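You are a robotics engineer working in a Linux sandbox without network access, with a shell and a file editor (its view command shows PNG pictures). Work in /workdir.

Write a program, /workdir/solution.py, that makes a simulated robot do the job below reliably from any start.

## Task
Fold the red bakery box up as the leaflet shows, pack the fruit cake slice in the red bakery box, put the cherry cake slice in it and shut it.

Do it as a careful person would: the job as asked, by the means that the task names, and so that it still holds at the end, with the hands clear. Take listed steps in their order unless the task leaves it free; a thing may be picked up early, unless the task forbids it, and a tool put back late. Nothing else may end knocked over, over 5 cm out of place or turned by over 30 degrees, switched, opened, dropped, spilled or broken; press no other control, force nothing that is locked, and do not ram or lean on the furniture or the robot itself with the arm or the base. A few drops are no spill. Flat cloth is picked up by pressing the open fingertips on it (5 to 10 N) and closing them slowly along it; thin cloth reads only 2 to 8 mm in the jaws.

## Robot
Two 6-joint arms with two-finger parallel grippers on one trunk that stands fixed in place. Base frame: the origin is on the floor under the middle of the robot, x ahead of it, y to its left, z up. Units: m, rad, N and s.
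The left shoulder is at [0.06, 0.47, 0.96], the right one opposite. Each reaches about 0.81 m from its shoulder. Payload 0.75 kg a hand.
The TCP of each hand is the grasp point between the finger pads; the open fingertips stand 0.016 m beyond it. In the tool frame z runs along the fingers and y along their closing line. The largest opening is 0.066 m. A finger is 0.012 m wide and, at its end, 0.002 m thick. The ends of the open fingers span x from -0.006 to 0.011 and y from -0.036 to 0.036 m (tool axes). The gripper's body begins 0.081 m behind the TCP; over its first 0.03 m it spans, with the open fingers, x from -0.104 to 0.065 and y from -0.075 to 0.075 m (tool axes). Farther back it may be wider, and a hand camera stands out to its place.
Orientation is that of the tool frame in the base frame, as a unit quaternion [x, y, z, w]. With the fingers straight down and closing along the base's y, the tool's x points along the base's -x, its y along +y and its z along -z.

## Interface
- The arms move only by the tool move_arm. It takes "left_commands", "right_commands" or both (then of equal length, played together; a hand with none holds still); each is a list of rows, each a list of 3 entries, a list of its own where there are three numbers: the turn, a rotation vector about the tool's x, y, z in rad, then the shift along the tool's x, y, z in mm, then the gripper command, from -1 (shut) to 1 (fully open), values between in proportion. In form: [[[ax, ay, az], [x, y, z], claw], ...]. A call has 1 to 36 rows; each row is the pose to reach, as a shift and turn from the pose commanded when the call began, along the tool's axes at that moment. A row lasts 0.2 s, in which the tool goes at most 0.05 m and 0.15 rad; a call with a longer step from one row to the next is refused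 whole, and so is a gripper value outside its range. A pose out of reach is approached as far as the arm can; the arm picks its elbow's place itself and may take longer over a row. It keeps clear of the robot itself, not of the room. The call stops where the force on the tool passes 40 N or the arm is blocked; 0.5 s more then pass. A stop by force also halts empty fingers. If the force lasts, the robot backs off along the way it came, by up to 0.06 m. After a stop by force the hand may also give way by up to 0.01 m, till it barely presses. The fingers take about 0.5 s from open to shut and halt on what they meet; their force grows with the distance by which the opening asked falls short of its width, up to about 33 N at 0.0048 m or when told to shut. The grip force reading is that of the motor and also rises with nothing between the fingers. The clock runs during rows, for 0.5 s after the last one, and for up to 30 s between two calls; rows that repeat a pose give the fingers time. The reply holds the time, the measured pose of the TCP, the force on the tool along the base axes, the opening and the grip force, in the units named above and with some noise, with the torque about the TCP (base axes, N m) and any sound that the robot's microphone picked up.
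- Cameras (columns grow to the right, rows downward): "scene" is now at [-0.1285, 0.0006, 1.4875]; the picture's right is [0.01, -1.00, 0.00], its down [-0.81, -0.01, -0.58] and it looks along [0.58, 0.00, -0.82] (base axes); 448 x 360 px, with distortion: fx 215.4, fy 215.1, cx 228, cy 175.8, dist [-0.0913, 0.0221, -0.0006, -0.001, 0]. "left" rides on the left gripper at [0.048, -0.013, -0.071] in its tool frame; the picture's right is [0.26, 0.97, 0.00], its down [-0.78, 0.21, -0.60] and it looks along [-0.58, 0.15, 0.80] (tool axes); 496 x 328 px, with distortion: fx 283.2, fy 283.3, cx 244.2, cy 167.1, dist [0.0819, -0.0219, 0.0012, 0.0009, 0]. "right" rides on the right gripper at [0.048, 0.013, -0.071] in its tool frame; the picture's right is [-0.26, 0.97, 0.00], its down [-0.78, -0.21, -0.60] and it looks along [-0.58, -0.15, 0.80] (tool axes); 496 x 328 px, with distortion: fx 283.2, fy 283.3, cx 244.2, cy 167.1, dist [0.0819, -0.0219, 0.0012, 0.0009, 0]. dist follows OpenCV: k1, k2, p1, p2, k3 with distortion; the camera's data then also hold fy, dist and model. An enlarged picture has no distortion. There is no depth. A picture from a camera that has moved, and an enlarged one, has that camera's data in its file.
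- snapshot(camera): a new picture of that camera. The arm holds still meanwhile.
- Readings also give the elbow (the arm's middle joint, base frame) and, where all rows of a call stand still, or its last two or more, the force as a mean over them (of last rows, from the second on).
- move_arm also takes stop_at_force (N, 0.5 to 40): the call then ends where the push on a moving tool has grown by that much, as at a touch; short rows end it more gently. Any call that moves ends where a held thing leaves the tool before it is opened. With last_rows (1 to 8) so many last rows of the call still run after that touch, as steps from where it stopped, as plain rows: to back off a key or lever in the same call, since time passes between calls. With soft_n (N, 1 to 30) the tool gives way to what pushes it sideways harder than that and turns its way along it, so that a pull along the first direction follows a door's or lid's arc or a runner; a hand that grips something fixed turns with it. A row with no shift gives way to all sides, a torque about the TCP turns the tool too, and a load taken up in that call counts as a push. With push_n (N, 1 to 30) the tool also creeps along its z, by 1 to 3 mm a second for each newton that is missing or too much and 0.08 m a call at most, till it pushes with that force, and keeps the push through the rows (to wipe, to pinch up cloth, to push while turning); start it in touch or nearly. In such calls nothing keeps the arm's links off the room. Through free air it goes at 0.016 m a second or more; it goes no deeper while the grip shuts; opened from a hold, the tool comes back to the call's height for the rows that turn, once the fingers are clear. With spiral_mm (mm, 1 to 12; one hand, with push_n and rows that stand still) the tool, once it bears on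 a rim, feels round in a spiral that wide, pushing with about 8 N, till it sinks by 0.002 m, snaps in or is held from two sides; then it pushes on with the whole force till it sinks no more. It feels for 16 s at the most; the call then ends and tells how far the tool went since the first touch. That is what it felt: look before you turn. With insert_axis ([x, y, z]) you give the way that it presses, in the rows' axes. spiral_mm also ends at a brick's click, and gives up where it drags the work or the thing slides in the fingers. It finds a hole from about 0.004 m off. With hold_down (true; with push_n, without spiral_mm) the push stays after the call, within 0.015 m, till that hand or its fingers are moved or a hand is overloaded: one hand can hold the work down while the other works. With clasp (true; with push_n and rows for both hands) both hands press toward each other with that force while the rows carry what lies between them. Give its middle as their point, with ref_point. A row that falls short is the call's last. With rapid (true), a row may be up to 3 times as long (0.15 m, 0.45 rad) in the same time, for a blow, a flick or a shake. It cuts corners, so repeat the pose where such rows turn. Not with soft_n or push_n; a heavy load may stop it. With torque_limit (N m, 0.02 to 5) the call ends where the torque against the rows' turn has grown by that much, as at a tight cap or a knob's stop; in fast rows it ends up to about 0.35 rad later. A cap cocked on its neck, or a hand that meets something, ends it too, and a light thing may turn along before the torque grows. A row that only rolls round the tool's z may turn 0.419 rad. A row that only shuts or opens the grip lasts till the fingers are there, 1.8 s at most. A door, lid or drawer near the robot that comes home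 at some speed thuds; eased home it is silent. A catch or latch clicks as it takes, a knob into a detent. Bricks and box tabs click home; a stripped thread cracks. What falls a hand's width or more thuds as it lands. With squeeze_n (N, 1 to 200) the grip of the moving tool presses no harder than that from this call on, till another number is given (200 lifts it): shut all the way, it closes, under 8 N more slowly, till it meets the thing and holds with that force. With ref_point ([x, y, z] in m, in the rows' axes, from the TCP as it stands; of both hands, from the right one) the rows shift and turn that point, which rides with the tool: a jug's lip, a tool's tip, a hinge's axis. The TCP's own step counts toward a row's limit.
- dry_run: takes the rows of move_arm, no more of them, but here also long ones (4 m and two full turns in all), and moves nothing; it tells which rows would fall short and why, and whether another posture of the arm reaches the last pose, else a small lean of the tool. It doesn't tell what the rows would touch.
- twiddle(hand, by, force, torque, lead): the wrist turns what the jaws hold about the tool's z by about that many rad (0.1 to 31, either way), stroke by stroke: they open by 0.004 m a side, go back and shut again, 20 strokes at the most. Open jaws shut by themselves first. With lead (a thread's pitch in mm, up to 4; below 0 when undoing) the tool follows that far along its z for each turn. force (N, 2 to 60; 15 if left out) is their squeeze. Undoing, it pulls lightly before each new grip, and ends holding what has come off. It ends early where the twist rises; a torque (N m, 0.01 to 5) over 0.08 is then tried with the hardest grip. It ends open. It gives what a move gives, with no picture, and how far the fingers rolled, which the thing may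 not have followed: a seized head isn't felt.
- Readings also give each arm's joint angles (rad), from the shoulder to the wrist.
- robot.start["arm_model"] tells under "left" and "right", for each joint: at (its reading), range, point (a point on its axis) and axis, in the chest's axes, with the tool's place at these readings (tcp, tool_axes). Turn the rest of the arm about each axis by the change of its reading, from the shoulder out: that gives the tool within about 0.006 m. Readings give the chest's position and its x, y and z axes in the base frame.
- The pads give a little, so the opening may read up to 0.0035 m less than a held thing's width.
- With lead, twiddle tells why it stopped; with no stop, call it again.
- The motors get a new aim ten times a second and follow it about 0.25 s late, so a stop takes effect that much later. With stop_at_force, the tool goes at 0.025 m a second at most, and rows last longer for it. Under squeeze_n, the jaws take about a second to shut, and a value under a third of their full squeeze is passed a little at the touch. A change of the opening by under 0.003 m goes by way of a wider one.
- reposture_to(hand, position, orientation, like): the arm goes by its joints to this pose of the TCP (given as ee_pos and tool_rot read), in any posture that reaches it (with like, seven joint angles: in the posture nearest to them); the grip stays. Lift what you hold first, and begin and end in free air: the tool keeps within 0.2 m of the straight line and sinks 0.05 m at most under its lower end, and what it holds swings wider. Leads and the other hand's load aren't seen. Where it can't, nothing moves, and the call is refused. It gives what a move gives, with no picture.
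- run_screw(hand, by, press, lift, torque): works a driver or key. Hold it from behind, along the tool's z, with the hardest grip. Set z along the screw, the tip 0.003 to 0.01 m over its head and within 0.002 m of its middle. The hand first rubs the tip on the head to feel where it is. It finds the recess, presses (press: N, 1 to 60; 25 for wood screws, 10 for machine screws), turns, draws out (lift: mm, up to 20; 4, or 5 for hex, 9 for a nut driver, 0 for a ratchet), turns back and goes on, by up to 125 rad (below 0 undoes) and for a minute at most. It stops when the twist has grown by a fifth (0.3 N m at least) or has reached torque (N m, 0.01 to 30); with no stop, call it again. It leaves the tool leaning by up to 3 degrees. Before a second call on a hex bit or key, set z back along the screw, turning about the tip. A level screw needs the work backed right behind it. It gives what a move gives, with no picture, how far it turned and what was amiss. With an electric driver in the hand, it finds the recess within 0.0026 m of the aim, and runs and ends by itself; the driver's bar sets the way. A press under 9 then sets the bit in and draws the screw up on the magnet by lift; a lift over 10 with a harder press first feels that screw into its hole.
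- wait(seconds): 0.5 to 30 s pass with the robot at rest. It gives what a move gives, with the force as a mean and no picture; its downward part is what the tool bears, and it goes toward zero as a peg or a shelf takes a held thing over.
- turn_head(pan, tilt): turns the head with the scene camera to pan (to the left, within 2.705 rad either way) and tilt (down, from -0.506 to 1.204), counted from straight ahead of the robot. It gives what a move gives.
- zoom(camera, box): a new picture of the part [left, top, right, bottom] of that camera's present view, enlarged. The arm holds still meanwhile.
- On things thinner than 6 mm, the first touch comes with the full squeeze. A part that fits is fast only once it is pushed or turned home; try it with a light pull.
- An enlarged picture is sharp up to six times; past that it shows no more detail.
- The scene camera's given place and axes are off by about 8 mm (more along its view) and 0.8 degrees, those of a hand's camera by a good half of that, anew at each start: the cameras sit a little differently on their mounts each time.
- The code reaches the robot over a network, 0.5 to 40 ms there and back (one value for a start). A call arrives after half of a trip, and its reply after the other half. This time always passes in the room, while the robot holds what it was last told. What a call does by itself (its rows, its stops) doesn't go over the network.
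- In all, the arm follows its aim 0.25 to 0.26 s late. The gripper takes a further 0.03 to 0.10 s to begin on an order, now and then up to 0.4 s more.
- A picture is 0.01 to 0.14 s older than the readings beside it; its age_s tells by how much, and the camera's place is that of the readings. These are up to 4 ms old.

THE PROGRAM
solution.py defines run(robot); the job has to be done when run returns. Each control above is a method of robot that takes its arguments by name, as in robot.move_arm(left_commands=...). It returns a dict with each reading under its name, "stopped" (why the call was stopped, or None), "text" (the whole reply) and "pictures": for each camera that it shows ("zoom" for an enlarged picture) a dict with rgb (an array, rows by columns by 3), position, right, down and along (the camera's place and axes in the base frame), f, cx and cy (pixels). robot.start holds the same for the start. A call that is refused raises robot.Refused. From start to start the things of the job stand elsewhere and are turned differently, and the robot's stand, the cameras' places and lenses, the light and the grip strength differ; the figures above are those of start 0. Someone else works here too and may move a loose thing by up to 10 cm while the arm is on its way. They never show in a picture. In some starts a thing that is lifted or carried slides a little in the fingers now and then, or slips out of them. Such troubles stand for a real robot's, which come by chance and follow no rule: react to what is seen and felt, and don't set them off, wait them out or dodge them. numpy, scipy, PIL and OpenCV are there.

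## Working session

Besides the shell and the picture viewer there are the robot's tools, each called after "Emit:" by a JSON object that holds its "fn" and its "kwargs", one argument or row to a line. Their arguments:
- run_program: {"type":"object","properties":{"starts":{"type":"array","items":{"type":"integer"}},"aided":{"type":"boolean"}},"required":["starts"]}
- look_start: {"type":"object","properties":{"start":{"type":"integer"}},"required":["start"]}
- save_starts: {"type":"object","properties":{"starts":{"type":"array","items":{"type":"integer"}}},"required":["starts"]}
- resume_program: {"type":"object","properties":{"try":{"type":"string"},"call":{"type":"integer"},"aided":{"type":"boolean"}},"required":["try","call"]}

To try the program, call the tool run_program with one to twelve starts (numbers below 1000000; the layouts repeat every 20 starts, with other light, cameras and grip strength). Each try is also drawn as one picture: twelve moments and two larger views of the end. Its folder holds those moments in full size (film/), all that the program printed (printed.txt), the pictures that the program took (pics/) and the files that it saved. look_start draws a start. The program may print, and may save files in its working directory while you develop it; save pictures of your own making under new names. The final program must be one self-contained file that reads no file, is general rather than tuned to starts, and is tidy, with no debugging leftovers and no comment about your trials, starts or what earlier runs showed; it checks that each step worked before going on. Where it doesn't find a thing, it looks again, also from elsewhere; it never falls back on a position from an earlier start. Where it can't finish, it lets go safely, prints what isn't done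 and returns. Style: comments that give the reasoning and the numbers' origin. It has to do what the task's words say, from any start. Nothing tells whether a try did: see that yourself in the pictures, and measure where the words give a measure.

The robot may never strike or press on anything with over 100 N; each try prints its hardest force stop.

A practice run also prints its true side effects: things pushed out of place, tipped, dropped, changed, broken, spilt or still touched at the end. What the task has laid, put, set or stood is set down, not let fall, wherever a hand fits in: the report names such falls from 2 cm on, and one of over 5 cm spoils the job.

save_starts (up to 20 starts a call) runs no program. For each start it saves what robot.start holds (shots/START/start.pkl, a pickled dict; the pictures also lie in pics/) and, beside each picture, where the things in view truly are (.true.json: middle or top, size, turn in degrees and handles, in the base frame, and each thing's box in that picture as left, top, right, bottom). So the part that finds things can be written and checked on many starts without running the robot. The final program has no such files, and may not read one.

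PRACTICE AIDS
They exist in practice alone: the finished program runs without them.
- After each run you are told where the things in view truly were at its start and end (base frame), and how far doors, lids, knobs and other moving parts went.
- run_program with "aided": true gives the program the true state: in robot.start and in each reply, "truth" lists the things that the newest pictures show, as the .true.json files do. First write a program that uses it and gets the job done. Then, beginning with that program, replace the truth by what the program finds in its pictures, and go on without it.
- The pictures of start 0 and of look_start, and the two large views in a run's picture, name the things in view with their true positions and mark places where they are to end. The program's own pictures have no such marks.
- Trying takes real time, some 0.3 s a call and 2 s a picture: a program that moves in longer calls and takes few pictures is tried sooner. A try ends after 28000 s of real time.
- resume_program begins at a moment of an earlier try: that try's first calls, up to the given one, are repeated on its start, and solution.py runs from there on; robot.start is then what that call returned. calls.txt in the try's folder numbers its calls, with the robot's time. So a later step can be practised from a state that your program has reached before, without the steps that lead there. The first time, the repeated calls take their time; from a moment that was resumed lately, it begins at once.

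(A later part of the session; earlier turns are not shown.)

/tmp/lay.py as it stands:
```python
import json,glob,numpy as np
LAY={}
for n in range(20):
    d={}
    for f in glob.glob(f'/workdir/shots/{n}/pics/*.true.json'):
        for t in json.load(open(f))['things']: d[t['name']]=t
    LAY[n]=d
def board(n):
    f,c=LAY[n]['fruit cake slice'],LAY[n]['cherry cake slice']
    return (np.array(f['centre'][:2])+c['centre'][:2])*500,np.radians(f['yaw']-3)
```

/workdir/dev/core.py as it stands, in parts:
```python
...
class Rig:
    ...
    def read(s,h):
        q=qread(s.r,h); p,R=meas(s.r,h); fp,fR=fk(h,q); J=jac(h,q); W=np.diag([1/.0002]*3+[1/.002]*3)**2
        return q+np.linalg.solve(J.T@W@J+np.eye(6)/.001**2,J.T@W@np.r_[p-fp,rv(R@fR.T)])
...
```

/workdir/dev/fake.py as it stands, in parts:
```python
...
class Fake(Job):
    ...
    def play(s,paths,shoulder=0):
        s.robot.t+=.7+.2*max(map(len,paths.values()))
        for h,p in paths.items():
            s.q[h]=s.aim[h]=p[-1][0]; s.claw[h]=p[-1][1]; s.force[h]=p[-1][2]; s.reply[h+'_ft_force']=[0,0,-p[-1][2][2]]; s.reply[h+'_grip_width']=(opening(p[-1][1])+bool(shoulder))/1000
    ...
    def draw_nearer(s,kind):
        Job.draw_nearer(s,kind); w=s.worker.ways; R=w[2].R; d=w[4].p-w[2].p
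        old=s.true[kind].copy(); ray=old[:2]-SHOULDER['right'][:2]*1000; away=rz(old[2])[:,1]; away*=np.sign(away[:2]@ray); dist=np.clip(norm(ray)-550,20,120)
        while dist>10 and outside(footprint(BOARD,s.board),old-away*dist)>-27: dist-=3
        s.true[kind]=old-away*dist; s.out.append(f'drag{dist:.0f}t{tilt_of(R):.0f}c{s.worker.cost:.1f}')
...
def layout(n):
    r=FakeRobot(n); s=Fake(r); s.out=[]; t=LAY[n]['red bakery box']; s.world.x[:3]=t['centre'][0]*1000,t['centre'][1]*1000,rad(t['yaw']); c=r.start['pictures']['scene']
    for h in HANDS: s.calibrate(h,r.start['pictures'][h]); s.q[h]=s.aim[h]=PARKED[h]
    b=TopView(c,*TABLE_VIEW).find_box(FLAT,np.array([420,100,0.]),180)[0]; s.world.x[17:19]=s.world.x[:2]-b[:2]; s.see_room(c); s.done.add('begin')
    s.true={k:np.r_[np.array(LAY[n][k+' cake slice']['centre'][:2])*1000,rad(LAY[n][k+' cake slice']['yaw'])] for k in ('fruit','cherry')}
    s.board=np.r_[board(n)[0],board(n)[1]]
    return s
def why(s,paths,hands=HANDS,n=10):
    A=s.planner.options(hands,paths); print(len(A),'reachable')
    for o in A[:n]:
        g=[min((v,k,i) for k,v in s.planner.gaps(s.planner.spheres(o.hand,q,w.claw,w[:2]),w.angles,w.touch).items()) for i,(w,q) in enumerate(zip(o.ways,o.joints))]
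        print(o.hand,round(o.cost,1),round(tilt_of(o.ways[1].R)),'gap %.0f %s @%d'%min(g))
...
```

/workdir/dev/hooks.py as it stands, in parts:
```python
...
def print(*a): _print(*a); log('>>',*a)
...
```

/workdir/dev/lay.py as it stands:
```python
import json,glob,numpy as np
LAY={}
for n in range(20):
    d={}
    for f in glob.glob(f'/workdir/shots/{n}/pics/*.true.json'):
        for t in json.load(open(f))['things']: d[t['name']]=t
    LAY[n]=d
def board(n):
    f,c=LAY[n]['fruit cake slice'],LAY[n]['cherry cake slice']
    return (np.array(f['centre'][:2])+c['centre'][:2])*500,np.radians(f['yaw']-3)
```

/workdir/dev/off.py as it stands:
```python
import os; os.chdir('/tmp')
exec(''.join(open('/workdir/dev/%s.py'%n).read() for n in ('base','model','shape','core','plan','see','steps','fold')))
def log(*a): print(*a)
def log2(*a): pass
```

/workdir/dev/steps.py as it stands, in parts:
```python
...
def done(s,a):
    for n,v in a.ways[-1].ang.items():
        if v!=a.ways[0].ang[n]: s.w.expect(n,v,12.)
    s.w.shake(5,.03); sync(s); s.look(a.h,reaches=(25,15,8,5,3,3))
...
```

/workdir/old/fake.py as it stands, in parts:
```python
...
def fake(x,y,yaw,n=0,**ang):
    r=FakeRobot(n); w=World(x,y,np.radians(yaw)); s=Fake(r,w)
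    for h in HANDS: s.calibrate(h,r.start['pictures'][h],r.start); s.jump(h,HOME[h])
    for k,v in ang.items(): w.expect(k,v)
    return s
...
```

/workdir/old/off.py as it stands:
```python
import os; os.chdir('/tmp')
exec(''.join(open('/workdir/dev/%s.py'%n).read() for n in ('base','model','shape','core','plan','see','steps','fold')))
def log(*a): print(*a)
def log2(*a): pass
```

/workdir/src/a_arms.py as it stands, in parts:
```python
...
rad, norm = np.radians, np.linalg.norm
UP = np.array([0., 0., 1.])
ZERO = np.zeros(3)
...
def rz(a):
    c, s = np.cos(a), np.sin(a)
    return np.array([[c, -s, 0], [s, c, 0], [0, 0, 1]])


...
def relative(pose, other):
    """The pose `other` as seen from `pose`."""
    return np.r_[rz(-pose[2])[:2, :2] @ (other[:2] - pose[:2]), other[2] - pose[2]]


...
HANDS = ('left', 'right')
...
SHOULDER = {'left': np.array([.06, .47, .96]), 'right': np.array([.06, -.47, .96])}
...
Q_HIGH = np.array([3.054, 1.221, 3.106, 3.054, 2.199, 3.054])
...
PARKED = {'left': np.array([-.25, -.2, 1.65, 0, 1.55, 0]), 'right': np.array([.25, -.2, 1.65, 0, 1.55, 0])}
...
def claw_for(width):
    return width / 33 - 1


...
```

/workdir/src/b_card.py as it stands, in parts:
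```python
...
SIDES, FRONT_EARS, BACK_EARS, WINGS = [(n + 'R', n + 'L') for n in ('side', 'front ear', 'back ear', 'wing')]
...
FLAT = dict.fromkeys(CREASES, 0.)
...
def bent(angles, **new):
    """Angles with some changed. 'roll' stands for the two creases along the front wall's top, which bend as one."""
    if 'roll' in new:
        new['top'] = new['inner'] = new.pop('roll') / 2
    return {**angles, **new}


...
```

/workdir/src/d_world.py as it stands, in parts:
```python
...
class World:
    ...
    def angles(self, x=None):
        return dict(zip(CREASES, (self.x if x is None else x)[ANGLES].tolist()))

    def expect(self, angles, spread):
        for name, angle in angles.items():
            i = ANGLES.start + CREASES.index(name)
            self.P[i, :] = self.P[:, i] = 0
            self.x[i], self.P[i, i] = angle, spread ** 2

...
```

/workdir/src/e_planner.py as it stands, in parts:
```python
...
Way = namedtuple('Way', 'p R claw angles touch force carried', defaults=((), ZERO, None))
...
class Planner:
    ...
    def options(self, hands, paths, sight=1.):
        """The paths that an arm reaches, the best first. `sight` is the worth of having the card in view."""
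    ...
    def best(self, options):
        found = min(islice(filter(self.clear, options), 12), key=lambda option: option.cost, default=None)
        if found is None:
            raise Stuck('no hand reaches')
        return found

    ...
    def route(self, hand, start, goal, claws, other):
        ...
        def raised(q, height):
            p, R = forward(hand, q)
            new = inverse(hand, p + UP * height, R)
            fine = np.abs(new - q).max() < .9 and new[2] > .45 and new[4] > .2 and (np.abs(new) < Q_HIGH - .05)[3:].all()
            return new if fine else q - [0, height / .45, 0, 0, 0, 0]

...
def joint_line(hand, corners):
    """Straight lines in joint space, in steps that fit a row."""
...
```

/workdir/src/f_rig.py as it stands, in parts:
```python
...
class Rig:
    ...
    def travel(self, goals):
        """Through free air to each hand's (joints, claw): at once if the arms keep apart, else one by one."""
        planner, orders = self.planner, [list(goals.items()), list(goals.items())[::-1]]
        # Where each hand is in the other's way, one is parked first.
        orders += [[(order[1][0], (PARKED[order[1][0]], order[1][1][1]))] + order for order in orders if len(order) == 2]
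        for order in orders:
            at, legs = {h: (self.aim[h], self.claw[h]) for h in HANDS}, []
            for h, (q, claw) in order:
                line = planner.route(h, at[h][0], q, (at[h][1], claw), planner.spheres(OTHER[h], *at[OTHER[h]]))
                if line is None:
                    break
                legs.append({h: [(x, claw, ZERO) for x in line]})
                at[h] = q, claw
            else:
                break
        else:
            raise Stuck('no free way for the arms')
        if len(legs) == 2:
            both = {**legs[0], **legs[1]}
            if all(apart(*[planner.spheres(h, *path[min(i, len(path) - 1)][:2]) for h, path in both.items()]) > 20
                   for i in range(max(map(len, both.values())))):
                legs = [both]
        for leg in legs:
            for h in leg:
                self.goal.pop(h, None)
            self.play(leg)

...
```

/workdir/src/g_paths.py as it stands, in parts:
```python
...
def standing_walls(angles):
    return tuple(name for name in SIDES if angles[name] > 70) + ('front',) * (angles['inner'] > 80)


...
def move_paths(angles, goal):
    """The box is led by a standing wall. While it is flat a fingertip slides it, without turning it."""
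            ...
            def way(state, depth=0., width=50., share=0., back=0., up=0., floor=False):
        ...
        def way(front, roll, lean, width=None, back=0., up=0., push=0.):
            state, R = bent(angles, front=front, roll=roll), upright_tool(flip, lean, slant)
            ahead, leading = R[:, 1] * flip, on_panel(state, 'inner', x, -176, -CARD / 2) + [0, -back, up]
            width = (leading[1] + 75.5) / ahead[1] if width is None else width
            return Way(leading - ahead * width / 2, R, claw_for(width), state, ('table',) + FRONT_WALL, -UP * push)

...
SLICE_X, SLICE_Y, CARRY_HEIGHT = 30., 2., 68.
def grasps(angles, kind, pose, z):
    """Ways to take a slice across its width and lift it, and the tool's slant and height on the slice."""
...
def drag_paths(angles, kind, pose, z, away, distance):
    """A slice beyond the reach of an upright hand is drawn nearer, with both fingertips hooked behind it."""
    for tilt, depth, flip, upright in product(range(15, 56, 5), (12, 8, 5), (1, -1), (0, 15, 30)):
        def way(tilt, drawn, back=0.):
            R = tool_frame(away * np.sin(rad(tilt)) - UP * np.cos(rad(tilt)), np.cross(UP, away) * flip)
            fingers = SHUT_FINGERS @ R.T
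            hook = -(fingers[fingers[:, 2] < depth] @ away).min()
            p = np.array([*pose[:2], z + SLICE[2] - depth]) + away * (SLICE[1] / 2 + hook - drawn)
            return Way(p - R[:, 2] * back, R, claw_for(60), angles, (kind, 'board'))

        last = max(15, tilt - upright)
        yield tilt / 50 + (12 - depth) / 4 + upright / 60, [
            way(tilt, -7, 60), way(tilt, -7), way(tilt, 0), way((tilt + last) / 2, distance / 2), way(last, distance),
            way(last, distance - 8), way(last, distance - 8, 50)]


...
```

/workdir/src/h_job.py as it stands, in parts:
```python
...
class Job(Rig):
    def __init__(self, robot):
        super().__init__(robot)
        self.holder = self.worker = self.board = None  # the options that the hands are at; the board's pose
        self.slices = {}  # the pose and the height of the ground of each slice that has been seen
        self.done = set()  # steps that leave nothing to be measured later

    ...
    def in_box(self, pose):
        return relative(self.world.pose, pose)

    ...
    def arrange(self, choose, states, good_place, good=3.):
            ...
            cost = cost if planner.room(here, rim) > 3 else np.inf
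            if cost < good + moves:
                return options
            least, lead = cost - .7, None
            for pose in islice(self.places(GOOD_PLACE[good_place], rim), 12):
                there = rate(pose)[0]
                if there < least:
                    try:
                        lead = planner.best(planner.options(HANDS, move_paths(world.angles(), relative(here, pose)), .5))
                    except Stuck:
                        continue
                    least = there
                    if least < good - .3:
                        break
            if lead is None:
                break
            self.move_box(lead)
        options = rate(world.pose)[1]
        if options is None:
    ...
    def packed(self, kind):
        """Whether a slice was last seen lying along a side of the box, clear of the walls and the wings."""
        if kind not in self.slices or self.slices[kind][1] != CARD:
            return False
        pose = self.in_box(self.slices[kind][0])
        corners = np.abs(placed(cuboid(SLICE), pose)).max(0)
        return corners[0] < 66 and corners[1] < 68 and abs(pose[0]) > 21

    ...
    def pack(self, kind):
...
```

```bash
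cd /workdir; sed -n 331,640p src/h_job.py; cat dev/hooks.py dev/fake.py dev/res.py dev/last.sh
```

```text
        self.measure((name,), bent(angles, **{name: 80 if lifted else angles[name]}))

    def fold_ear(self, name):
        angles = self.world.angles()
        option = self.prepare(ear_paths(angles, name), 'front' if name in FRONT_EARS else 'lid')
        self.do(option, 1, 2)
        self.do(option, 2, -2)
        self.wait(5)
        self.follow({option.hand: option.ways[5:-3][::-1] + option.ways[-2:]})
        self.measure((name,), bent(angles, **{name: 79}))

    def raise_front(self):
        angles = self.world.angles()
        rise = [bent(angles, front=a, roll=.6 * a) for a in (4, 9, 15, 22) if a > angles['front']] or [angles]
        sweep = [(bent(angles, front=front, roll=roll), *rest) for front, roll, *rest in (
            (38, 20, 6, 50, .3), (60, 28, 12, 50, .6), (85, 36, 14, 46, 1), (92, 65, 14, 40, 1), (92, 100, 14, 34, 1),
            (88, 70, 14, 40, 1), (70, 55, 14, 44, 1), (48, 46, 14, 44, 1))]
        self.lift('inner', rise, sweep, 3, 'front')
        self.measure(('front', 'roll'), sweep[-1][0])

    def lock_front(self):
        """Rolls the front wall's inner layer over the ears, and rocks it till both tabs click into the floor."""
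        angles, clicks = self.world.angles(), self.clicks
        if angles['front'] < 30:
            return self.raise_front()
        option = self.prepare(roll_paths(angles), 'front')
        hand, home, thin = option.hand, option.ways[8]._replace(claw=-1), 0
        self.do(option, 1, 2)
        self.do(option, 2, 8)
        self.grip(hand, -1)
        for _ in range(6):
            self.follow({hand: [home._replace(R=rx(rad(lean)) @ home.R) for lean in (7, 7, 7, -4, -4)]})
            thin += self.width(hand) < 10.5  # three layers of card, with nothing standing between them
            if self.clicks >= clicks + 2 or thin > 1:
                break
        self.follow({hand: [home]})
        self.do(option, -2, None)
        square = bent(angles, front=90, top=76, inner=104, **dict.fromkeys(SIDES + FRONT_EARS, 89.5))
        self.measure(('front', 'roll') * (self.clicks < clicks + 2) or ('front',), square)
        angles = self.world.angles()
        if self.clicks >= clicks + 2 or angles['front'] > 80 and angle_of(angles, 'roll') > 160:
            self.world.expect({name: square[name] for name in SIDES + FRONT_WALL}, .7)
            self.done.add('lock')

    def raise_back(self):
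        angles = self.world.angles()
        paths = Paths(tip_paths(angles))
        option = self.prepare_alone(lambda: paths, 'lid')
        self.look(option.hand)
        self.do(option, 1, 2)
        self.grip(option.hand, -1)
        self.do(option, 3, 9)
        self.wait(4)
        self.do(option, 9, -2)
        self.do(option, -2, None)
        self.measure(('back', 'lid'), bent(angles, back=38, lid=6, **dict.fromkeys(BACK_EARS, 84)), loose=True)

    def lean_lid(self):
        angles = self.world.angles()
        option = self.prepare(lean_paths(angles), 'lid', good=4.5, upto=8)
        self.do(option, 1, 8)
        self.wait(3)
        self.do(option, 8, None)
        self.measure(('back', 'lid', 'flap'), bent(angles, back=44, lid=17))
        self.done.add('lean')

    def fold_wing(self, name):
        angles = self.world.angles()
        if angles['back'] < 25:
            return self.raise_back()
        twist = angles[name] < 35
        option = self.prepare((twist_paths if twist else clamp_paths)(angles, name), 'lid')
        self.do(option, 1, 2)
        self.look(option.hand)
        if twist:
            self.grip(option.hand, -1)
            self.do(option, 2, None)
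        else:
            self.do(option, 2, 8)
            self.wait(2)
            self.do(option, 8, None)
        self.measure(('back', 'lid', name), bent(angles, **{name: 56 if twist else 97}))

    def fold_flap(self):
        angles = self.world.angles()
        if angles['back'] < 25:
            return self.raise_back()
        option = self.prepare(flap_paths(angles), 'lid')
        self.do(option, 1, 2)
        self.look(option.hand)
        self.grip(option.hand, -1)
        self.do(option, 2, 8)
        self.do(option, 8, 11)
        self.wait(3)
        self.do(option, 11, None)
        self.measure(('back', 'lid', 'flap'), option.ways[-1].angles)

    # Packing and shutting

    def packed(self, kind):
        """Whether a slice was last seen lying along a side of the box, clear of the walls and the wings."""
        if kind not in self.slices or self.slices[kind][1] != CARD:
            return False
        pose = self.in_box(self.slices[kind][0])
        corners = np.abs(placed(cuboid(SLICE), pose)).max(0)
        return corners[0] < 66 and corners[1] < 68 and abs(pose[0]) > 21

    def see_slices(self):
        self.let_go()
        self.park()
        self.find_box()
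        for kind in ('cherry', 'fruit'):
            if kind not in self.done:
                known = self.slices[kind][0] if kind in self.slices else self.board
                self.find_slice(kind, np.array([520., -120.]) if known is None else known[:2])
        self.see_room(self.snapshot('scene'))

    def aim_at_slice(self, option, kind, count):
        """Shifts the first waypoints to where the hand's own camera sees the slice."""
        hand, (pose, z) = option.hand, self.slices[kind]
        seen, contrast = fit_slice(self.world.camera(hand, self.snapshot(hand), self.q[hand]), pose, z)
        if contrast < .1:
            raise Displaced(f'the {kind} cake slice has been moved')
        old, new = self.in_box(pose), self.in_box(seen)
        turn = rz(new[2] - old[2])
        option.ways = [way._replace(p=turn @ (way.p - [*old[:2], 0]) + [*new[:2], 0], R=turn @ way.R)
                       for way in option.ways[:count]] + option.ways[count:]

    def draw_nearer(self, kind):
        """Draws a slice towards the right arm, as far as the board bears it."""
        (pose, z), angles = self.slices[kind], self.world.angles()
        ray, away = pose[:2] - SHOULDER['right'][:2] * 1000, rz(pose[2])[:, 1]
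        away = away * np.sign(away[:2] @ ray)
        distance = np.clip(norm(ray) - 550, 20, 120)  # an upright hand reaches 590 mm from the shoulder
        while z == BOARD[2] and distance > 10 and outside(footprint(BOARD, self.board), pose - away * distance) > -27:
            distance -= 3
        paths = drag_paths(angles, kind, self.in_box(pose), z, rz(-self.world.pose[2]) @ away, distance)
        option = self.worker = self.planner.best(self.planner.options(['right'], paths, 0))
        self.ready(option, parked=['left'])
        self.do(option, 1, None, shift=12)

    def pack(self, kind):
        self.see_slices()
        if self.packed(kind):
            return self.done.add(kind)
        planner, angles, (pose, z) = self.planner, self.world.angles(), self.slices[kind]
        if not any(o.cost < 2.6 for o in planner.options(HANDS, [g[:2] for g in grasps(angles, kind, self.in_box(pose), z)], 0)):
            return self.draw_nearer(kind)
        places = [SLICE_X, -SLICE_X] if kind == 'fruit' else [-self.fruit_side * SLICE_X]
        option = self.prepare_alone(lambda: pack_paths(angles, kind, self.in_box(pose), z, places), 'pack', 4.)
        hand = option.hand
        self.aim_at_slice(option, kind, 4)
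        self.do(option, 1, 2)
        self.grip(hand, -1, squeeze_n=12)  # cake is soft, and weighs about a newton
        try:
            if abs(self.width(hand) - SLICE[1]) > 8:
                raise Stuck(f'the jaws have missed the {kind} cake slice')
            self.do(option, 3, 6)
            self.do(option, 6, 7, shift=8)
        finally:
            self.grip(hand, option.ways[7].claw, squeeze_n=200)
        self.do(option, 7, None)
        self.slices[kind] = np.r_[placed(option.ways[6].p, self.world.pose)[:2], 0], CARD
        self.see_slices()
        if self.packed(kind):
            self.done.add(kind)
            self.fruit_side = np.sign(option.ways[6].p[0])
            del planner.blocks[kind]

    def shut(self):
        angles, planner = self.world.angles(), self.planner
        if angles['back'] + angles['lid'] > 158:  # the flap is in, and the lid only wants pressing home
            paths = Paths(press_paths(angles))
            self.do(self.prepare_alone(lambda: paths, 'lid'), 1, None)
        else:
            states = stand_states(angles)
            tucks = list(tuck_paths(states[-1]))
            families = [Paths(paths) for paths in (stand_paths(states), steady_paths(states), tucks,
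                                                   backstop_paths([way.angles for way in tucks[0][1]]))]

            def choose():
                stands, steadies, tucks, backstops = [planner.options(HANDS, paths, .3) for paths in families]
                cost, (tuck, stand) = planner.pair(tucks, stands, upto=3)
                first, (_, steady) = planner.pair([stand], steadies, together=True)
                last, (_, backstop) = planner.pair([tuck], backstops, together=True)
                return (cost + first - stand.cost + last - tuck.cost) / 2, (stand, steady, tuck, backstop)

            self.close_lid(*self.arrange(choose, states[2:], 'lid', 4.))
        self.park()
        self.wait(3)  # a lid that is going to creep open does so now
        self.worker = None
        self.measure(('back', 'lid'), bent(angles, back=88, lid=89, flap=90), loose=True)

    def close_lid(self, stand, steady, tuck, backstop):
        self.worker = tuck
        self.let_go()
        self.ready(stand, steady)
        self.check_box()
        self.look(stand.hand, steady.hand)
        self.do(steady, 1, 2)
        self.grip(steady.hand, -1)
        self.do(steady, 2, 3)
        self.do(stand, 1, 7)
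        self.do(steady, 7, None)
        last = stand.ways[-1]
        self.world.expect({name: last.angles[name] for name in ('back', 'lid', 'flap')}, 5)
        # The tucking hand takes the lid over, and the other one goes round behind the box.
        self.ready(tuck)
        self.do(tuck, 1, 3)
        self.follow({stand.hand: [last._replace(p=last.p - last.R[:, 2] * 35)]})
        self.ready(backstop)
        self.do(backstop, 3, 4)
        for i in range(4, len(tuck.ways)):  # one at a time, so that the soft arms keep up
            self.follow({option.hand: option.ways[i:i + 1] for option in (tuck, backstop)})
        self.world.expect({'back': 88, 'lid': 89, 'flap': 90}, 5)

    # The order of work

    def steps(self):
        """Each step's name, the test of its being done, what to do till it is, and how often."""
        def over(**least):
            return lambda: all(self.world.angles()[name] > angle for name, angle in least.items())

        def noted(name):
            return lambda: name in self.done

        def shut():
            angles = self.world.angles()
            return angles['back'] > 80 and angles['back'] + angles['lid'] > 174

        yield 'finding the box', noted('begin'), self.begin, 3
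        for name in SIDES[::1 if self.world.pose[2] > .3 else -1]:  # the side that is easier to reach comes first
            yield f'raising {name}', over(**{name: 68}), partial(self.raise_side, name), 14
        for name in FRONT_EARS:
            yield f'folding {name}', over(**{name: 60}), partial(self.fold_ear, name), 4
        yield 'raising the front wall', over(front=30), self.raise_front, 10
        yield 'locking the front wall', noted('lock'), self.lock_front, 5
        for name in BACK_EARS:
            yield f'folding {name}', over(**{name: 60}), partial(self.fold_ear, name), 4
        yield 'raising the back wall', over(back=25), self.raise_back, 4
        yield 'creasing the lid', noted('lean'), self.lean_lid, 3
        for name in WINGS:
            yield f'folding {name}', over(**{name: 86}), partial(self.fold_wing, name), 6
        yield 'folding the flap', over(flap=35, back=25), self.fold_flap, 5
        for kind in ('fruit', 'cherry'):
            yield f'packing the {kind} cake slice', noted(kind), partial(self.pack, kind), 7
        yield 'shutting the box', shut, self.shut, 5

    def clear_hands(self):
        """Lets go of everything, backs each hand out along its fingers and parks it."""
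        self.holder = self.worker = None
        for hand in HANDS:
            p, R = self.tips(hand)
            claw = max(self.claw[hand], claw_for(24)) if self.width(hand) > 1 else self.claw[hand]
            if p[2] < 200:
                self.goal.pop(hand, None)
                with suppress(Stuck):
                    self.follow({hand: [Way(p - R[:, 2] * away, R, claw, None) for away in (2, 4, 50)]})
        try:
            self.park()
        except Stuck:  # no way is known to be free: straight up is the likeliest
            self.play({h: [(q, self.claw[h], ZERO) for q in joint_line(h, [self.q[h], self.q[h] - [0, .3, 0, 0, 0, 0]])]
                       for h in HANDS})
            self.park()

    def recover(self):
        """After an upset nothing is taken on trust: the box, its loose creases and the room are seen afresh."""
        self.clear_hands()
        if 'begin' not in self.done:
            return
        self.world.box_may_have_moved(6)
        self.find_box(48)
        angles = self.world.angles()
        if 'lock' in self.done:
            groups = [('back', 'lid', 'flap')] + [(name,) for name in (WINGS if angles['back'] > 25 else BACK_EARS)]
        else:
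            groups = [(name,) for name in SIDES + FRONT_EARS] + [('front', 'roll')]
        for creases in groups:
            self.measure(creases, self.world.angles())
        self.see_room(self.snapshot('scene'))

    def work(self, name, finished, action, tries):
        self.planner.failed, reason = [], 'it did not take'
        for _ in range(tries):
            if finished():
                return
            try:
                action()
            except Stuck as trouble:
                reason = str(trouble)
                print(f'{name}: {reason}')
                self.recover()
            if self.worker:
                self.planner.failed.append(self.worker)
        if not finished():
            raise Stuck(reason)


def run(robot):
    job = Job(robot)
    steps = job.steps()
    for name, *step in steps:
        try:
            job.work(name, *step)
        except (Stuck, robot.Refused) as trouble:
            with suppress(Stuck, robot.Refused):
                job.clear_hands()
            print(f'Not done: {name} ({trouble}); nor', ', '.join(later[0] for later in steps) or 'anything else')
            return
        print('Done:', name)


# DEV HOOKS
import time, pickle, traceback
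np.set_printoptions(precision=1,suppress=True,linewidth=200)
DBG={'views':[],'f':open('log.txt','w'),'states':{},'t':{},'calls':0,'truth':{},'seen':{},'t0':time.time(),'verbose':globals().get('VERBOSE',0)}
TRUE={'sideR':'right side','sideL':'left side','front earR':'right front ear','front earL':'left front ear','back earR':'right back ear','back earL':'left back ear','front':'front wall','top':'wall top','inner':'inner wall','back':'back wall','lid':'lid','wingR':'right lid wing','wingL':'left lid wing','flap':'lid flap'}
_print=print
def log(*a): _print(*a,file=DBG['f'],flush=True)
def print(*a): _print(*a); log('>>',*a)
def short(n): return n.replace('front ear','fe').replace('back ear','be')
def true_angles(): return {n:DBG['truth']['red bakery box '+v]['now'] for n,v in TRUE.items() if 'red bakery box '+v in DBG['truth']}
def news():
    old=DBG['seen']; new={k:v for k,v in true_angles().items() if abs(v-old.get(k,0))>2.4}; old.update(new); out=' '.join(f'{short(k)}={v:.0f}' for k,v in new.items())
    for k in ('red bakery box','fruit cake slice','cherry cake slice'):
        b=DBG['truth'].get(k)
        if b:
            v=np.r_[np.array(b['centre'])*1000-[0,0,740],b['yaw'],b['tilt']]
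            if np.abs(v-old.get(k,999)).max()>2.5: old[k]=v; out+=' <%s %.0f %.0f z%.0f %.0f t%.0f>'%(k[0],*v)
    return out
def describe(o):
    R=o.ways[1].R; return f"{o.hand[0]}{o.cost:.1f}/g{min(o.gap,99):.0f}/az{np.degrees(np.arctan2(R[1,2],R[0,2])):.0f}t{tilt_of(R):.0f}{o.ways[min(2,len(o.ways)-1)].p.round().astype(int).tolist()}".replace(' ','')
def snap(s):
    d={k:v for k,v in s.__dict__.items() if k not in('robot','reply','world','planner','holder','worker')}
    d.update(w=s.world.__dict__,blocks={k:tuple(v) for k,v in s.planner.blocks.items()},table=s.planner.table,holder=s.holder and (s.holder.cost,s.holder.hand,[tuple(x) for x in s.holder.ways]),step=DBG.get('step',0),dbg=(DBG['calls'],DBG['truth']))
    DBG['states'][DBG['calls']]=pickle.dumps(d)
def restore(robot,blob):
    d=pickle.loads(blob); s=Job.__new__(Job); s.world=World(); s.world.__dict__.update(d.pop('w')); s.planner=Planner(s.world); s.planner.blocks={k:Block(*v) for k,v in d.pop('blocks').items()}; s.planner.table=d.pop('table'); DBG['step']=d.pop('step'); DBG['calls'],DBG['truth']=d.pop('dbg')
    s.__dict__.update(d); s.holder=s.holder and Option(*s.holder[:2],[Way(*x) for x in s.holder[2]],None,None); s.worker=None; s.robot=robot; s.reply=robot.start
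    if 'left_ee_pos' not in s.reply: s.wait(.5)
    return s
class Timed:
    def __init__(s,r): s.r=r; s.start=r.start; s.Refused=r.Refused; s.note(r.start)
    def note(s,o): DBG['truth'].update({t['name']:t for t in o.get('truth') or []})
    def __getattr__(s,n):
        def f(**k):
            if DBG.get('job'): snap(DBG['job'])
            t=time.time(); o=getattr(s.r,n)(**k); DBG['calls']+=1; e=DBG['t'].setdefault(n,[0,0]); e[0]+=1; e[1]+=time.time()-t; s.note(o)
            for l in o.get('text','').split('\n'):
                if l.startswith(('heard','stopped')) or 'out of reach' in l: log('!!',DBG['calls'],l[:110])
            if time.time()-DBG['t0']>globals().get('LIMIT',3000): raise TimeoutError
            return o
        return f
def wrap(cls,name):
    old=getattr(cls,name)
    def deco(f): setattr(cls,name,lambda s,*a,**k:f(s,lambda:old(s,*a,**k),*a,**k))
    return deco
def trace(s,tag,h): log(f"#{DBG['calls']}",tag,news(),f"{h[0]}{s.tips(h)[0].round().astype(int)} F{np.round(s.reply[h+'_ft_force']).astype(int)} w{s.width(h):.1f}")
@wrap(Rig,'follow')
def _(s,call,ways,*a,**k):
    call()
    if DBG['verbose']:
        for h,w in ways.items(): trace(s,f'to{w[-1].p.round().astype(int)}',h)
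@wrap(Rig,'grip')
def _(s,call,h,*a,**k):
    call()
    if DBG['verbose']: trace(s,'grip',h)
@wrap(Rig,'creep')
def _(s,call,h,*a):
    call()
    if DBG['verbose']: trace(s,'creep',h)
@wrap(Job,'arrange')
def _(s,call,*a):
    t=time.time(); c=DBG['calls']; o=call(); log(f"#{c} plan",*map(describe,o if isinstance(o,tuple) else [o]),f'{time.time()-t:.0f}s'); return o
@wrap(Job,'move_box')
def _(s,call,o):
    goal=s.world.pose; goal=np.r_[placed(o.ways[-1].carried,goal)[:2],goal[2]+o.ways[-1].carried[2]]; call(); log(f"#{DBG['calls']} moved",describe(o),(goal*[1,1,57.3]).round(),(s.world.pose*[1,1,57.3]).round(),news())
@wrap(Job,'measure')
def _(s,call,creases,expected,**k):
    x,P=s.world.x.copy(),s.world.P.copy(); n=len(DBG['views']); call(); a,t=s.world.angles(),true_angles(); DBG.setdefault('measures',[]).append((DBG['calls'],creases,expected,x,P,n,len(DBG['views']),t))
    log(f"#{DBG['calls']} t{s.reply['time_s']:.0f} measured",*[f"{short(c)} {a[c]:.0f}({t.get(c,np.nan):.0f})" for c in CREASES if c in creases or abs(a[c]-t.get(c,a[c]))>6 or 'roll' in creases and c in('top','inner')],(s.world.pose*[1,1,57.3]).round(),news())
@wrap(Job,'find_slice')
def _(s,call,kind,near):
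    o=call(); log(f"#{DBG['calls']}",kind,(o[0]*[1,1,57.3]).round(),o[1],news()); return o
_fit_slice=fit_slice
def fit_slice(c,pose,z):
    o=_fit_slice(c,pose,z); DBG['views'].append((DBG['calls'],'slice',c,(pose,z),None,None,dict(DBG['truth']),None))
    if DBG['verbose']: log('slice fit',relative(pose,o[0])*[1,1,57.3],round(float(o[1]),2))
    return o
def draw(c,ang,sc=1.5):
    im=cv2.resize(c['rgb'],None,fx=sc,fy=sc,interpolation=cv2.INTER_CUBIC); P=edge_points(ang,c['position'])[0]; v=~hidden(ang,c['position'],P)&((P-c['position'])@c['along']>20)
    for u in (project(c,P[v])+.5)*sc-.5:
        if np.abs(u).max()<5000: cv2.circle(im,(int(round(u[0])),int(round(u[1]))),1,(0,255,0),-1)
    return im
@wrap(World,'fit')
def _(w,call,name,c,q,*a):
    DBG['views'].append((DBG['calls'],name,{**c,'rgb':cv2.imencode('.jpg',c['rgb'],[1,96])[1]},q,w.x.copy(),w.P.astype(np.float32),dict(DBG['truth']),dict(w.mount))); call()
    cv2.imwrite(f"v{DBG['calls']:03d}_{len(DBG['views'])%10}{name}.jpg",draw(w.camera_in_box(name,c,q),w.angles())[...,::-1])
def shot(s,tag,k=45): cv2.imwrite(f's_{tag}.jpg',s.zoom(s.world.pose[:2],k)['rgb'][...,::-1])
def steps(s,last=None,verbose=()):
    for i,(name,*step) in enumerate(s.steps()):
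        if i<DBG.get('step',0): continue
        DBG['step']=i; old=DBG['verbose']; DBG['verbose']=old or any(v in name for v in verbose); s.work(name,*step); DBG['verbose']=old; log(f"== {name} #{DBG['calls']} t{s.reply['time_s']:.0f} real {time.time()-DBG['t0']:.0f}")
        if last and last in name: break
def run(robot):
    import base64
    robot=Timed(robot); s=DBG['job']=restore(robot,base64.b64decode(RESUME)) if 'RESUME' in globals() else Job(robot)
    try: test(s)
    except Exception: log(traceback.format_exc()[-500:])
    finally:
        snap(s); pickle.dump((DBG['views'],DBG.get('measures')),open('views.pkl','wb')); pickle.dump(DBG['states'],open('states.pkl','wb')); log('END',round(time.time()-DBG['t0']),s.reply['time_s'],{k:(v[0],round(v[1])) for k,v in DBG['t'].items()},news())
import os,glob,pickle,time,sys
os.chdir('/tmp')
exec(''.join(open(f).read() for f in sorted(glob.glob('/workdir/src/[a-h]_*.py'))))
exec(open('/workdir/dev/lay.py').read())
np.set_printoptions(precision=1,suppress=True,linewidth=200)
def describe(o):
    R=o.ways[1].R; return f"{o.hand[0]}{o.cost:.1f}"
class FakeRobot:
    class Refused(Exception): pass
    def __init__(s,n): s.start=pickle.load(open(f'/workdir/shots/{n}/start.pkl','rb')); s.t=0
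class Fake(Job):
    def wait(s,t): s.robot.t+=t
    def play(s,paths,shoulder=0):
        s.robot.t+=.7+.2*max(map(len,paths.values()))
        for h,p in paths.items():
            s.q[h]=s.aim[h]=p[-1][0]; s.claw[h]=p[-1][1]; s.force[h]=p[-1][2]; s.reply[h+'_ft_force']=[0,0,-p[-1][2][2]]; s.reply[h+'_grip_width']=(opening(p[-1][1])+bool(shoulder))/1000
    def grip(s,h,claw,**k):
        s.claw[h]=claw; s.clicks+=0
        if k.get('squeeze_n')==12: s.reply[h+'_grip_width']=.048
        if k.get('squeeze_n')==200: s.true[s.kind]=np.r_[placed(s.worker.ways[6].p,s.world.pose)[:2],s.world.pose[2]+np.pi/2]
    def look(s,*a): pass
    def touched(s,*a): pass
    def find_box(s,*a,**k): return 0
    def snapshot(s,n): return None
    def see_room(s,p):
        if p is not None: Job.see_room(s,p)
    def aim_at_slice(s,o,kind,n): s.kind=kind
    def measure(s,creases,expected,loose=False): s.world.expect(expected,2)
    def find_slice(s,kind,near):
        pose=s.true[kind]; z=s.ground(pose); s.slices[kind]=pose,z; s.planner.blocks[kind]=Block(footprint(SLICE,pose),z+20,0); s.planner.blocks['board']=s.planner.blocks['board']._replace(top=10); return s.slices[kind]
    def draw_nearer(s,kind):
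        Job.draw_nearer(s,kind); w=s.worker.ways; R=w[2].R; d=w[4].p-w[2].p
        old=s.true[kind].copy(); ray=old[:2]-SHOULDER['right'][:2]*1000; away=rz(old[2])[:,1]; away*=np.sign(away[:2]@ray); dist=np.clip(norm(ray)-550,20,120)
        while dist>10 and outside(footprint(BOARD,s.board),old-away*dist)>-27: dist-=3
        s.true[kind]=old-away*dist; s.out.append(f'drag{dist:.0f}t{tilt_of(R):.0f}c{s.worker.cost:.1f}')
    def arrange(s,*a):
        o=Job.arrange(s,*a); s.out.append('+'.join(map(describe,o if isinstance(o,tuple) else [o]))); return o
    def move_box(s,o): Job.move_box(s,o); s.out.append('>(%d,%d,%d)'%tuple(s.world.pose*[1,1,57.3]))
def layout(n):
    r=FakeRobot(n); s=Fake(r); s.out=[]; t=LAY[n]['red bakery box']; s.world.x[:3]=t['centre'][0]*1000,t['centre'][1]*1000,rad(t['yaw']); c=r.start['pictures']['scene']
    for h in HANDS: s.calibrate(h,r.start['pictures'][h]); s.q[h]=s.aim[h]=PARKED[h]
    b=TopView(c,*TABLE_VIEW).find_box(FLAT,np.array([420,100,0.]),180)[0]; s.world.x[17:19]=s.world.x[:2]-b[:2]; s.see_room(c); s.done.add('begin')
    s.true={k:np.r_[np.array(LAY[n][k+' cake slice']['centre'][:2])*1000,rad(LAY[n][k+' cake slice']['yaw'])] for k in ('fruit','cherry')}
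    s.board=np.r_[board(n)[0],board(n)[1]]
    return s
def why(s,paths,hands=HANDS,n=10):
    A=s.planner.options(hands,paths); print(len(A),'reachable')
    for o in A[:n]:
        g=[min((v,k,i) for k,v in s.planner.gaps(s.planner.spheres(o.hand,q,w.claw,w[:2]),w.angles,w.touch).items()) for i,(w,q) in enumerate(zip(o.ways,o.joints))]
        print(o.hand,round(o.cost,1),round(tilt_of(o.ways[1].R)),'gap %.0f %s @%d'%min(g))
def dry(n,upto=None):
    t0=time.time(); s=layout(n)
    for name,fin,act,tries in s.steps():
        if upto and upto in name: return s
        try:
            for k in range(4):
                if fin(): break
                act()
            else: raise Stuck('not finished')
        except Stuck as e: s.out.append(f'STUCK {name}: {e}'); break
    print(n,*s.out,'|',round(time.time()-t0),round(s.robot.t),flush=True); return s
if __name__=='__main__' and sys.argv[0].endswith('fake.py'):
    for n in map(int,sys.argv[1:]): dry(n)
import sys,pickle,base64,glob
d=glob.glob(f'/workdir/runs/{int(sys.argv[1]):03d}_*')[0]
open('/workdir/dev/resume.py','w').write('RESUME=%r\n'%base64.b64encode(pickle.load(open(d+'/states.pkl','rb'))[int(sys.argv[2])]))
print(d, [l for l in open(d+'/calls.txt') if l.split()[0]==sys.argv[2]])
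d=$(ls -dt /workdir/runs/* | head -1); echo $d; sed -e 's/  */ /g' -e 's/\[ /[/g' -e 's/ \]/]/g' -e 's/\.0\([],]\)/\1/g' $d/log.txt | cut -c1-${1:-200}; tail -4 $d/printed.txt | cut -c1-200; date
```

```bash
cd /workdir; python - <<'E'
import re
def sub(f,a,b):
    s=open(f).read(); assert s.count(a)==1,(f,a,s.count(a)); open(f,'w').write(s.replace(a,b))
sub('src/g_paths.py',"""    return tuple(name for name in SIDES if angles[name] > 70) + ('front',) * (angles['inner'] > 80)""",
"""    return tuple(name for name in SIDES if angles[name] > 70) + (('front',) if angles['inner'] > 80 else ())""")
sub('src/e_planner.py',"""            fine = np.abs(new - q).max() < .9 and new[2] > .45 and new[4] > .2 and (np.abs(new) < Q_HIGH - .05)[3:].all()
            return new if fine else q - [0, height / .45, 0, 0, 0, 0]""",
"""            fine = new[2] > .45 and new[4] > .2 and (np.abs(new) < Q_HIGH - .05)[3:].all()
            return new if fine and np.abs(new - q).max() < .9 else q - [0, height / .45, 0, 0, 0, 0]""")
sub('src/f_rig.py',"""        # Where each hand is in the other's way, one is parked first.
        orders += [[(order[1][0], (PARKED[order[1][0]], order[1][1][1]))] + order for order in orders if len(order) == 2]
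""","""        if len(goals) == 2:  # where each hand is in the other's way, one is parked first
            orders += [[(hand, (PARKED[hand], goal[1])), first, (hand, goal)] for first, (hand, goal) in orders]
""")
sub('src/h_job.py',"""                    try:
                        lead = planner.best(planner.options(HANDS, move_paths(world.angles(), relative(here, pose)), .5))
""","""                    paths = move_paths(world.angles(), relative(here, pose))
                    try:
                        lead = planner.best(planner.options(HANDS, paths, .5))
""")
sub('src/h_job.py',"""        if not any(o.cost < 2.6 for o in planner.options(HANDS, [g[:2] for g in grasps(angles, kind, self.in_box(pose), z)], 0)):
            return self.draw_nearer(kind)
        places = [SLICE_X, -SLICE_X] if kind == 'fruit' else [-self.fruit_side * SLICE_X]
""","""        takes = planner.options(HANDS, [grasp[:2] for grasp in grasps(angles, kind, self.in_box(pose), z)], 0)
        if not takes or takes[0].cost > 2.6:
            return self.draw_nearer(kind)
        places = [SLICE_X, -SLICE_X] if kind == 'fruit' else [-self.fruit_side * SLICE_X]
""")
sub('src/h_job.py',"""        if self.packed(kind):
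            return self.done.add(kind)
        planner""","""        if self.packed(kind):
            return self.note_packed(kind)
        planner""")
sub('src/h_job.py',"""        if self.packed(kind):
            self.done.add(kind)
            self.fruit_side = np.sign(option.ways[6].p[0])
            del planner.blocks[kind]
""","""        if self.packed(kind):
            self.note_packed(kind)

    def note_packed(self, kind):
        self.done.add(kind)
        self.fruit_side = np.sign(self.in_box(self.slices['fruit'][0])[0])
        del self.planner.blocks[kind]
""")
sub('src/h_job.py',"""        self.done = set()  # steps""","""        self.fruit_side = 0
        self.done = set()  # steps""")
sub('src/h_job.py',"""            self.play({h: [(q, self.claw[h], ZERO) for q in joint_line(h, [self.q[h], self.q[h] - [0, .3, 0, 0, 0, 0]])]
                       for h in HANDS})
""","""            lines = {h: joint_line(h, [q, q - [0, .3, 0, 0, 0, 0]]) for h, q in self.q.items()}
            self.play({h: [(q, self.claw[h], ZERO) for q in line] for h, line in lines.items()})
""")
E
awk 'length>120{print FILENAME":"FNR}' src/*.py; export OMP_NUM_THREADS=1; (timeout 550 python dev/fake.py 0 2 4 6 > /tmp/f0.txt 2>&1 &) ; timeout 550 python dev/fake.py 1 3 5 7 > /tmp/f1.txt 2>&1; sleep 20; cat /tmp/f0.txt /tmp/f1.txt
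```

```text
0 l1.3+r0.9 >(409,130,28) r2.2+l0.5 >(370,109,4) r1.1+l0.3 r0.7+l0.5 r1.9+l0.9 r2.1+l0.3 l0.8+r0.7 l1.4+r-0.7 l0.9 l0.5+r3.2 l0.7+r-0.7 l1.7+r-0.7 l0.3+r-0.7 l1.6+r-0.7 l0.6+r-0.7 r2.8 STUCK packing the cherry cake slice: no hand reaches | 27 331
2 >(330,200,58) l1.0+r1.7 >(340,199,40) r3.6+l0.5 >(320,190,4) r1.6+l0.2 >(319,189,16) r2.0+l0.3 r2.6+l-0.9 >(350,130,4) r1.9+l0.8 l0.8+r0.7 l2.5+r-0.9 l1.0 l0.6+r3.0 >(349,100,-2) l1.4+r0.4 l2.4+r-0.9 l0.6+r-0.9 l1.5+r-0.9 l0.8+r-0.9 l2.7 l4.0 l0.9+r0.8+r2.2+l0.6 | 44 432
4 l1.4+r1.1 >(370,119,22) l1.3+r1.3 >(380,100,4) r1.1+l0.2 r0.6+l0.5 r1.8+l-0.7 r2.1+l-0.7 l0.7+r0.7 l1.4+r-0.7 l0.9 l0.5+r3.0 l-0.5+r-0.9 l1.7+r-0.9 l0.4+r-0.9 l1.6+r-0.9 l0.6+r-0.9 r2.1 >(360,50,-2) r2.0 l1.1+r0.6+r0.9+l0.6 | 33 395
6 >(380,150,29) l0.9+r1.3 r2.3+l0.5 >(339,139,4) r1.2+l0.4 r1.4+l0.3 >(359,80,-2) r2.2+l0.6 r2.2+l-0.7 l0.7+r0.6 l1.3+r-0.9 l0.9 l0.5+r2.7 l1.3+r-0.9 l1.7+r-0.9 l0.6+r-0.9 l1.6+r-0.9 l0.3+r0.4 r1.9 STUCK packing the cherry cake slice: no hand reaches | 38 339
1 >(359,180,59) l1.0+r1.2 >(369,180,40) r3.3+l0.5 >(340,160,-2) r1.2+l0.4 r3.2+l-0.8 >(350,169,4) r2.2+l0.5 >(369,110,4) r2.1+l0.3 l0.7+r0.7 l1.4+r-0.7 l0.9 l0.5+r3.2 l2.0+r-0.7 l1.7+r-0.7 l0.3+r-0.7 l1.6+r-0.7 l0.6+r-0.7 r2.7 l6.2 l0.8+r1.1+r2.5+l0.9 | 41 419
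3 >(359,169,56) l1.0+r1.1 r2.8+l0.6 >(330,140,-2) r1.0+l0.4 >(350,100,-2) r0.8+l0.5 r2.3+l0.5 r1.5+l0.8 l0.7+r0.6 l1.4+r-0.9 l0.8 l0.5+r3.0 l0.4+r-0.9 l2.4+r-0.9 l0.6+r-0.9 l1.5+r-0.9 l0.6+r-0.9 r2.6 STUCK packing the cherry cake slice: no hand reaches | 32 338
5 l1.3+r0.8 >(380,150,22) r2.5+l0.5 >(370,109,4) r1.1+l0.3 r0.7+l0.5 r1.3+l0.9 r2.1+l0.3 l0.7+r0.7 l1.4+r-0.7 l0.9 l0.5+r3.2 l1.0+r-0.7 l1.7+r-0.7 l0.3+r-0.7 l1.6+r-0.7 l0.6+r-0.7 >(360,50,-2) r2.4 STUCK packing the cherry cake slice: no hand reaches | 31 342
7 l0.6+r2.0 >(379,130,28) r1.9+l0.6 >(380,120,4) r1.3+l0.2 r0.7+l0.5 r2.0+l0.5 r2.0+l-0.7 l0.9+r0.7 l1.6+r-0.9 l0.9 l0.5+r2.9 >(369,80,-2) l1.7+r0.3 l1.6+r-0.9 l0.8+r-0.9 l1.5+r-0.9 l0.3+r0.4 r2.1 drag110t40c2.7 r2.3 l0.9+r0.6+r1.7+l0.5 | 33 419
```

```bash
cd /workdir; cat > /tmp/t1.py <<'E'
import sys; sys.argv=['x']+sys.argv[1:]
exec(open('/workdir/dev/fake.py').read())
def quick(n):
    s=layout(n); s.world.x[:3]=370,90,rad(2); s.world.expect(bent(FLAT,front=90,top=76,inner=104,back=36,lid=6,flap=52,wingR=97,wingL=97,**dict.fromkeys(SIDES+FRONT_EARS,89.5),**dict.fromkeys(BACK_EARS,84)),2); s.done|={'lock','lean'}
    return s
if __name__=='__main__':
  for n in map(int,sys.argv[1:]):
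    s=quick(n)
    try:
        for k in('fruit','cherry'):
            for i in range(4):
                if k in s.done: break
                s.pack(k)
    except Stuck as e:
        s.out.append('STUCK '+k+str(e)); print(n,*s.out)
        pose,z=s.slices[k]; ray=pose[:2]-SHOULDER['right'][:2]*1000; away=rz(pose[2])[:,1]; away*=np.sign(away[:2]@ray); print(norm(ray),np.degrees(np.arctan2(ray[1],ray[0])),np.degrees(np.arctan2(away[1],away[0])))
        why(s,drag_paths(s.world.angles(),k,s.in_box(pose),z,rz(-s.world.pose[2])@away,100),['right'],4)
        continue
    print(n,*s.out)
E
OMP_NUM_THREADS=1 python /tmp/t1.py $(seq 0 19)
```

```text
0 r2.8 STUCK cherryno hand reaches
687.8153822065918 36.48670971876366 27.000000000000004
0 reachable
1 r2.6 l6.1
2 >(329,80,4) r1.7 l3.9
3 r2.6 STUCK cherryno hand reaches
699.0886925133319 40.06791257173515 19.000000000000007
0 reachable
4 r2.1 >(360,50,-2) r2.0
5 >(360,50,-2) r2.4 STUCK cherryno hand reaches
697.975644274211 40.467738291298545 45.00000000000001
0 reachable
6 r2.3 STUCK cherryno hand reaches
688.6167293930638 37.26928086886724 11.000000000000005
0 reachable
7 r2.6 drag110t40c2.7 >(360,50,-2) r2.0
8 r3.2 STUCK cherryno hand reaches
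702.6990821112548 37.832076185694596 24.000000000000004
0 reachable
9 r2.6 STUCK cherryno hand reaches
685.6128645234131 36.518906887766995 22.999999999999996
0 reachable
10 r2.1 >(360,50,-2) r2.0
11 r2.6 drag113t45c4.1 >(360,50,-2) r1.4
12 r2.6 STUCK cherryno hand reaches
679.0029455017113 37.03866234043668 22.999999999999996
0 reachable
13 >(360,50,-2) r1.5 drag110t45c3.2 r2.1
14 >(360,50,-2) r2.0 STUCK cherryno hand reaches
679.2827099227537 37.7640171413326 45.00000000000001
0 reachable
15 r2.1 >(360,50,-2) r3.2
16 >(360,50,-2) r2.8 STUCK cherryno hand reaches
705.8562176534255 33.7350936695699 30.00000000000001
0 reachable
17 r2.1 >(360,50,-2) r2.0
18 r2.6 drag112t45c4.0 >(360,50,-2) r1.4
19 r2.1 >(369,50,-2) r2.1
```

```bash
cd /workdir; python - <<'E'
def sub(f,a,b):
    s=open(f).read(); assert s.count(a)==1,(f,a,s.count(a)); open(f,'w').write(s.replace(a,b))
sub('src/g_paths.py',"product(range(15, 56, 5), (12, 8, 5), (1, -1), (0, 15, 30)):\n        def way(tilt, drawn, back=0.):","product(range(15, 58, 3), (12, 8, 5), (1, -1), (0, 15, 25, 35)):\n        def way(tilt, drawn, up=0.):")
sub('src/g_paths.py',"Way(p - R[:, 2] * back, R, claw_for(60), angles, (kind, 'board'))","Way(p + UP * up, R, claw_for(60), angles, (kind, 'board'))")
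sub('src/g_paths.py',"way(tilt, -7, 60), way(tilt, -7)","way(tilt, -5, 45), way(tilt, -6)")
sub('src/g_paths.py',"way(last, distance - 8, 50)]","way(last, distance - 8, 45)]")
E
OMP_NUM_THREADS=1 python /tmp/t1.py $(seq 0 19)
```

```text
0 r2.8 STUCK cherryno hand reaches
687.8153822065918 36.48670971876366 27.000000000000004
0 reachable
1 r2.6 l6.1
2 >(329,80,4) r1.7 l3.9
3 r2.6 STUCK cherryno hand reaches
699.0886925133319 40.06791257173515 19.000000000000007
0 reachable
4 r2.1 >(360,50,-2) r2.0
5 >(360,50,-2) r2.4 STUCK cherryno hand reaches
697.975644274211 40.467738291298545 45.00000000000001
0 reachable
6 r2.3 STUCK cherryno hand reaches
688.6167293930638 37.26928086886724 11.000000000000005
0 reachable
7 r2.6 drag110t39c2.4 >(360,50,-2) r2.0
8 r3.2 STUCK cherryno hand reaches
702.6990821112548 37.832076185694596 24.000000000000004
0 reachable
9 r2.6 STUCK cherryno hand reaches
685.6128645234131 36.518906887766995 22.999999999999996
0 reachable
10 r2.1 >(360,50,-2) r2.0
11 r2.6 drag113t45c3.1 >(360,50,-2) r1.4
12 r2.6 STUCK cherryno hand reaches
679.0029455017113 37.03866234043668 22.999999999999996
0 reachable
13 >(360,50,-2) r1.5 drag110t42c2.7 r2.1
14 >(360,50,-2) r2.0 STUCK cherryno hand reaches
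679.2827099227537 37.7640171413326 45.00000000000001
0 reachable
15 r2.1 >(360,50,-2) r3.2
16 >(360,50,-2) r2.8 STUCK cherryno hand reaches
705.8562176534255 33.7350936695699 30.00000000000001
0 reachable
17 r2.1 >(360,50,-2) r2.0
18 r2.6 drag112t42c3.5 >(360,50,-2) r1.4
19 r2.1 >(369,50,-2) r2.1
```

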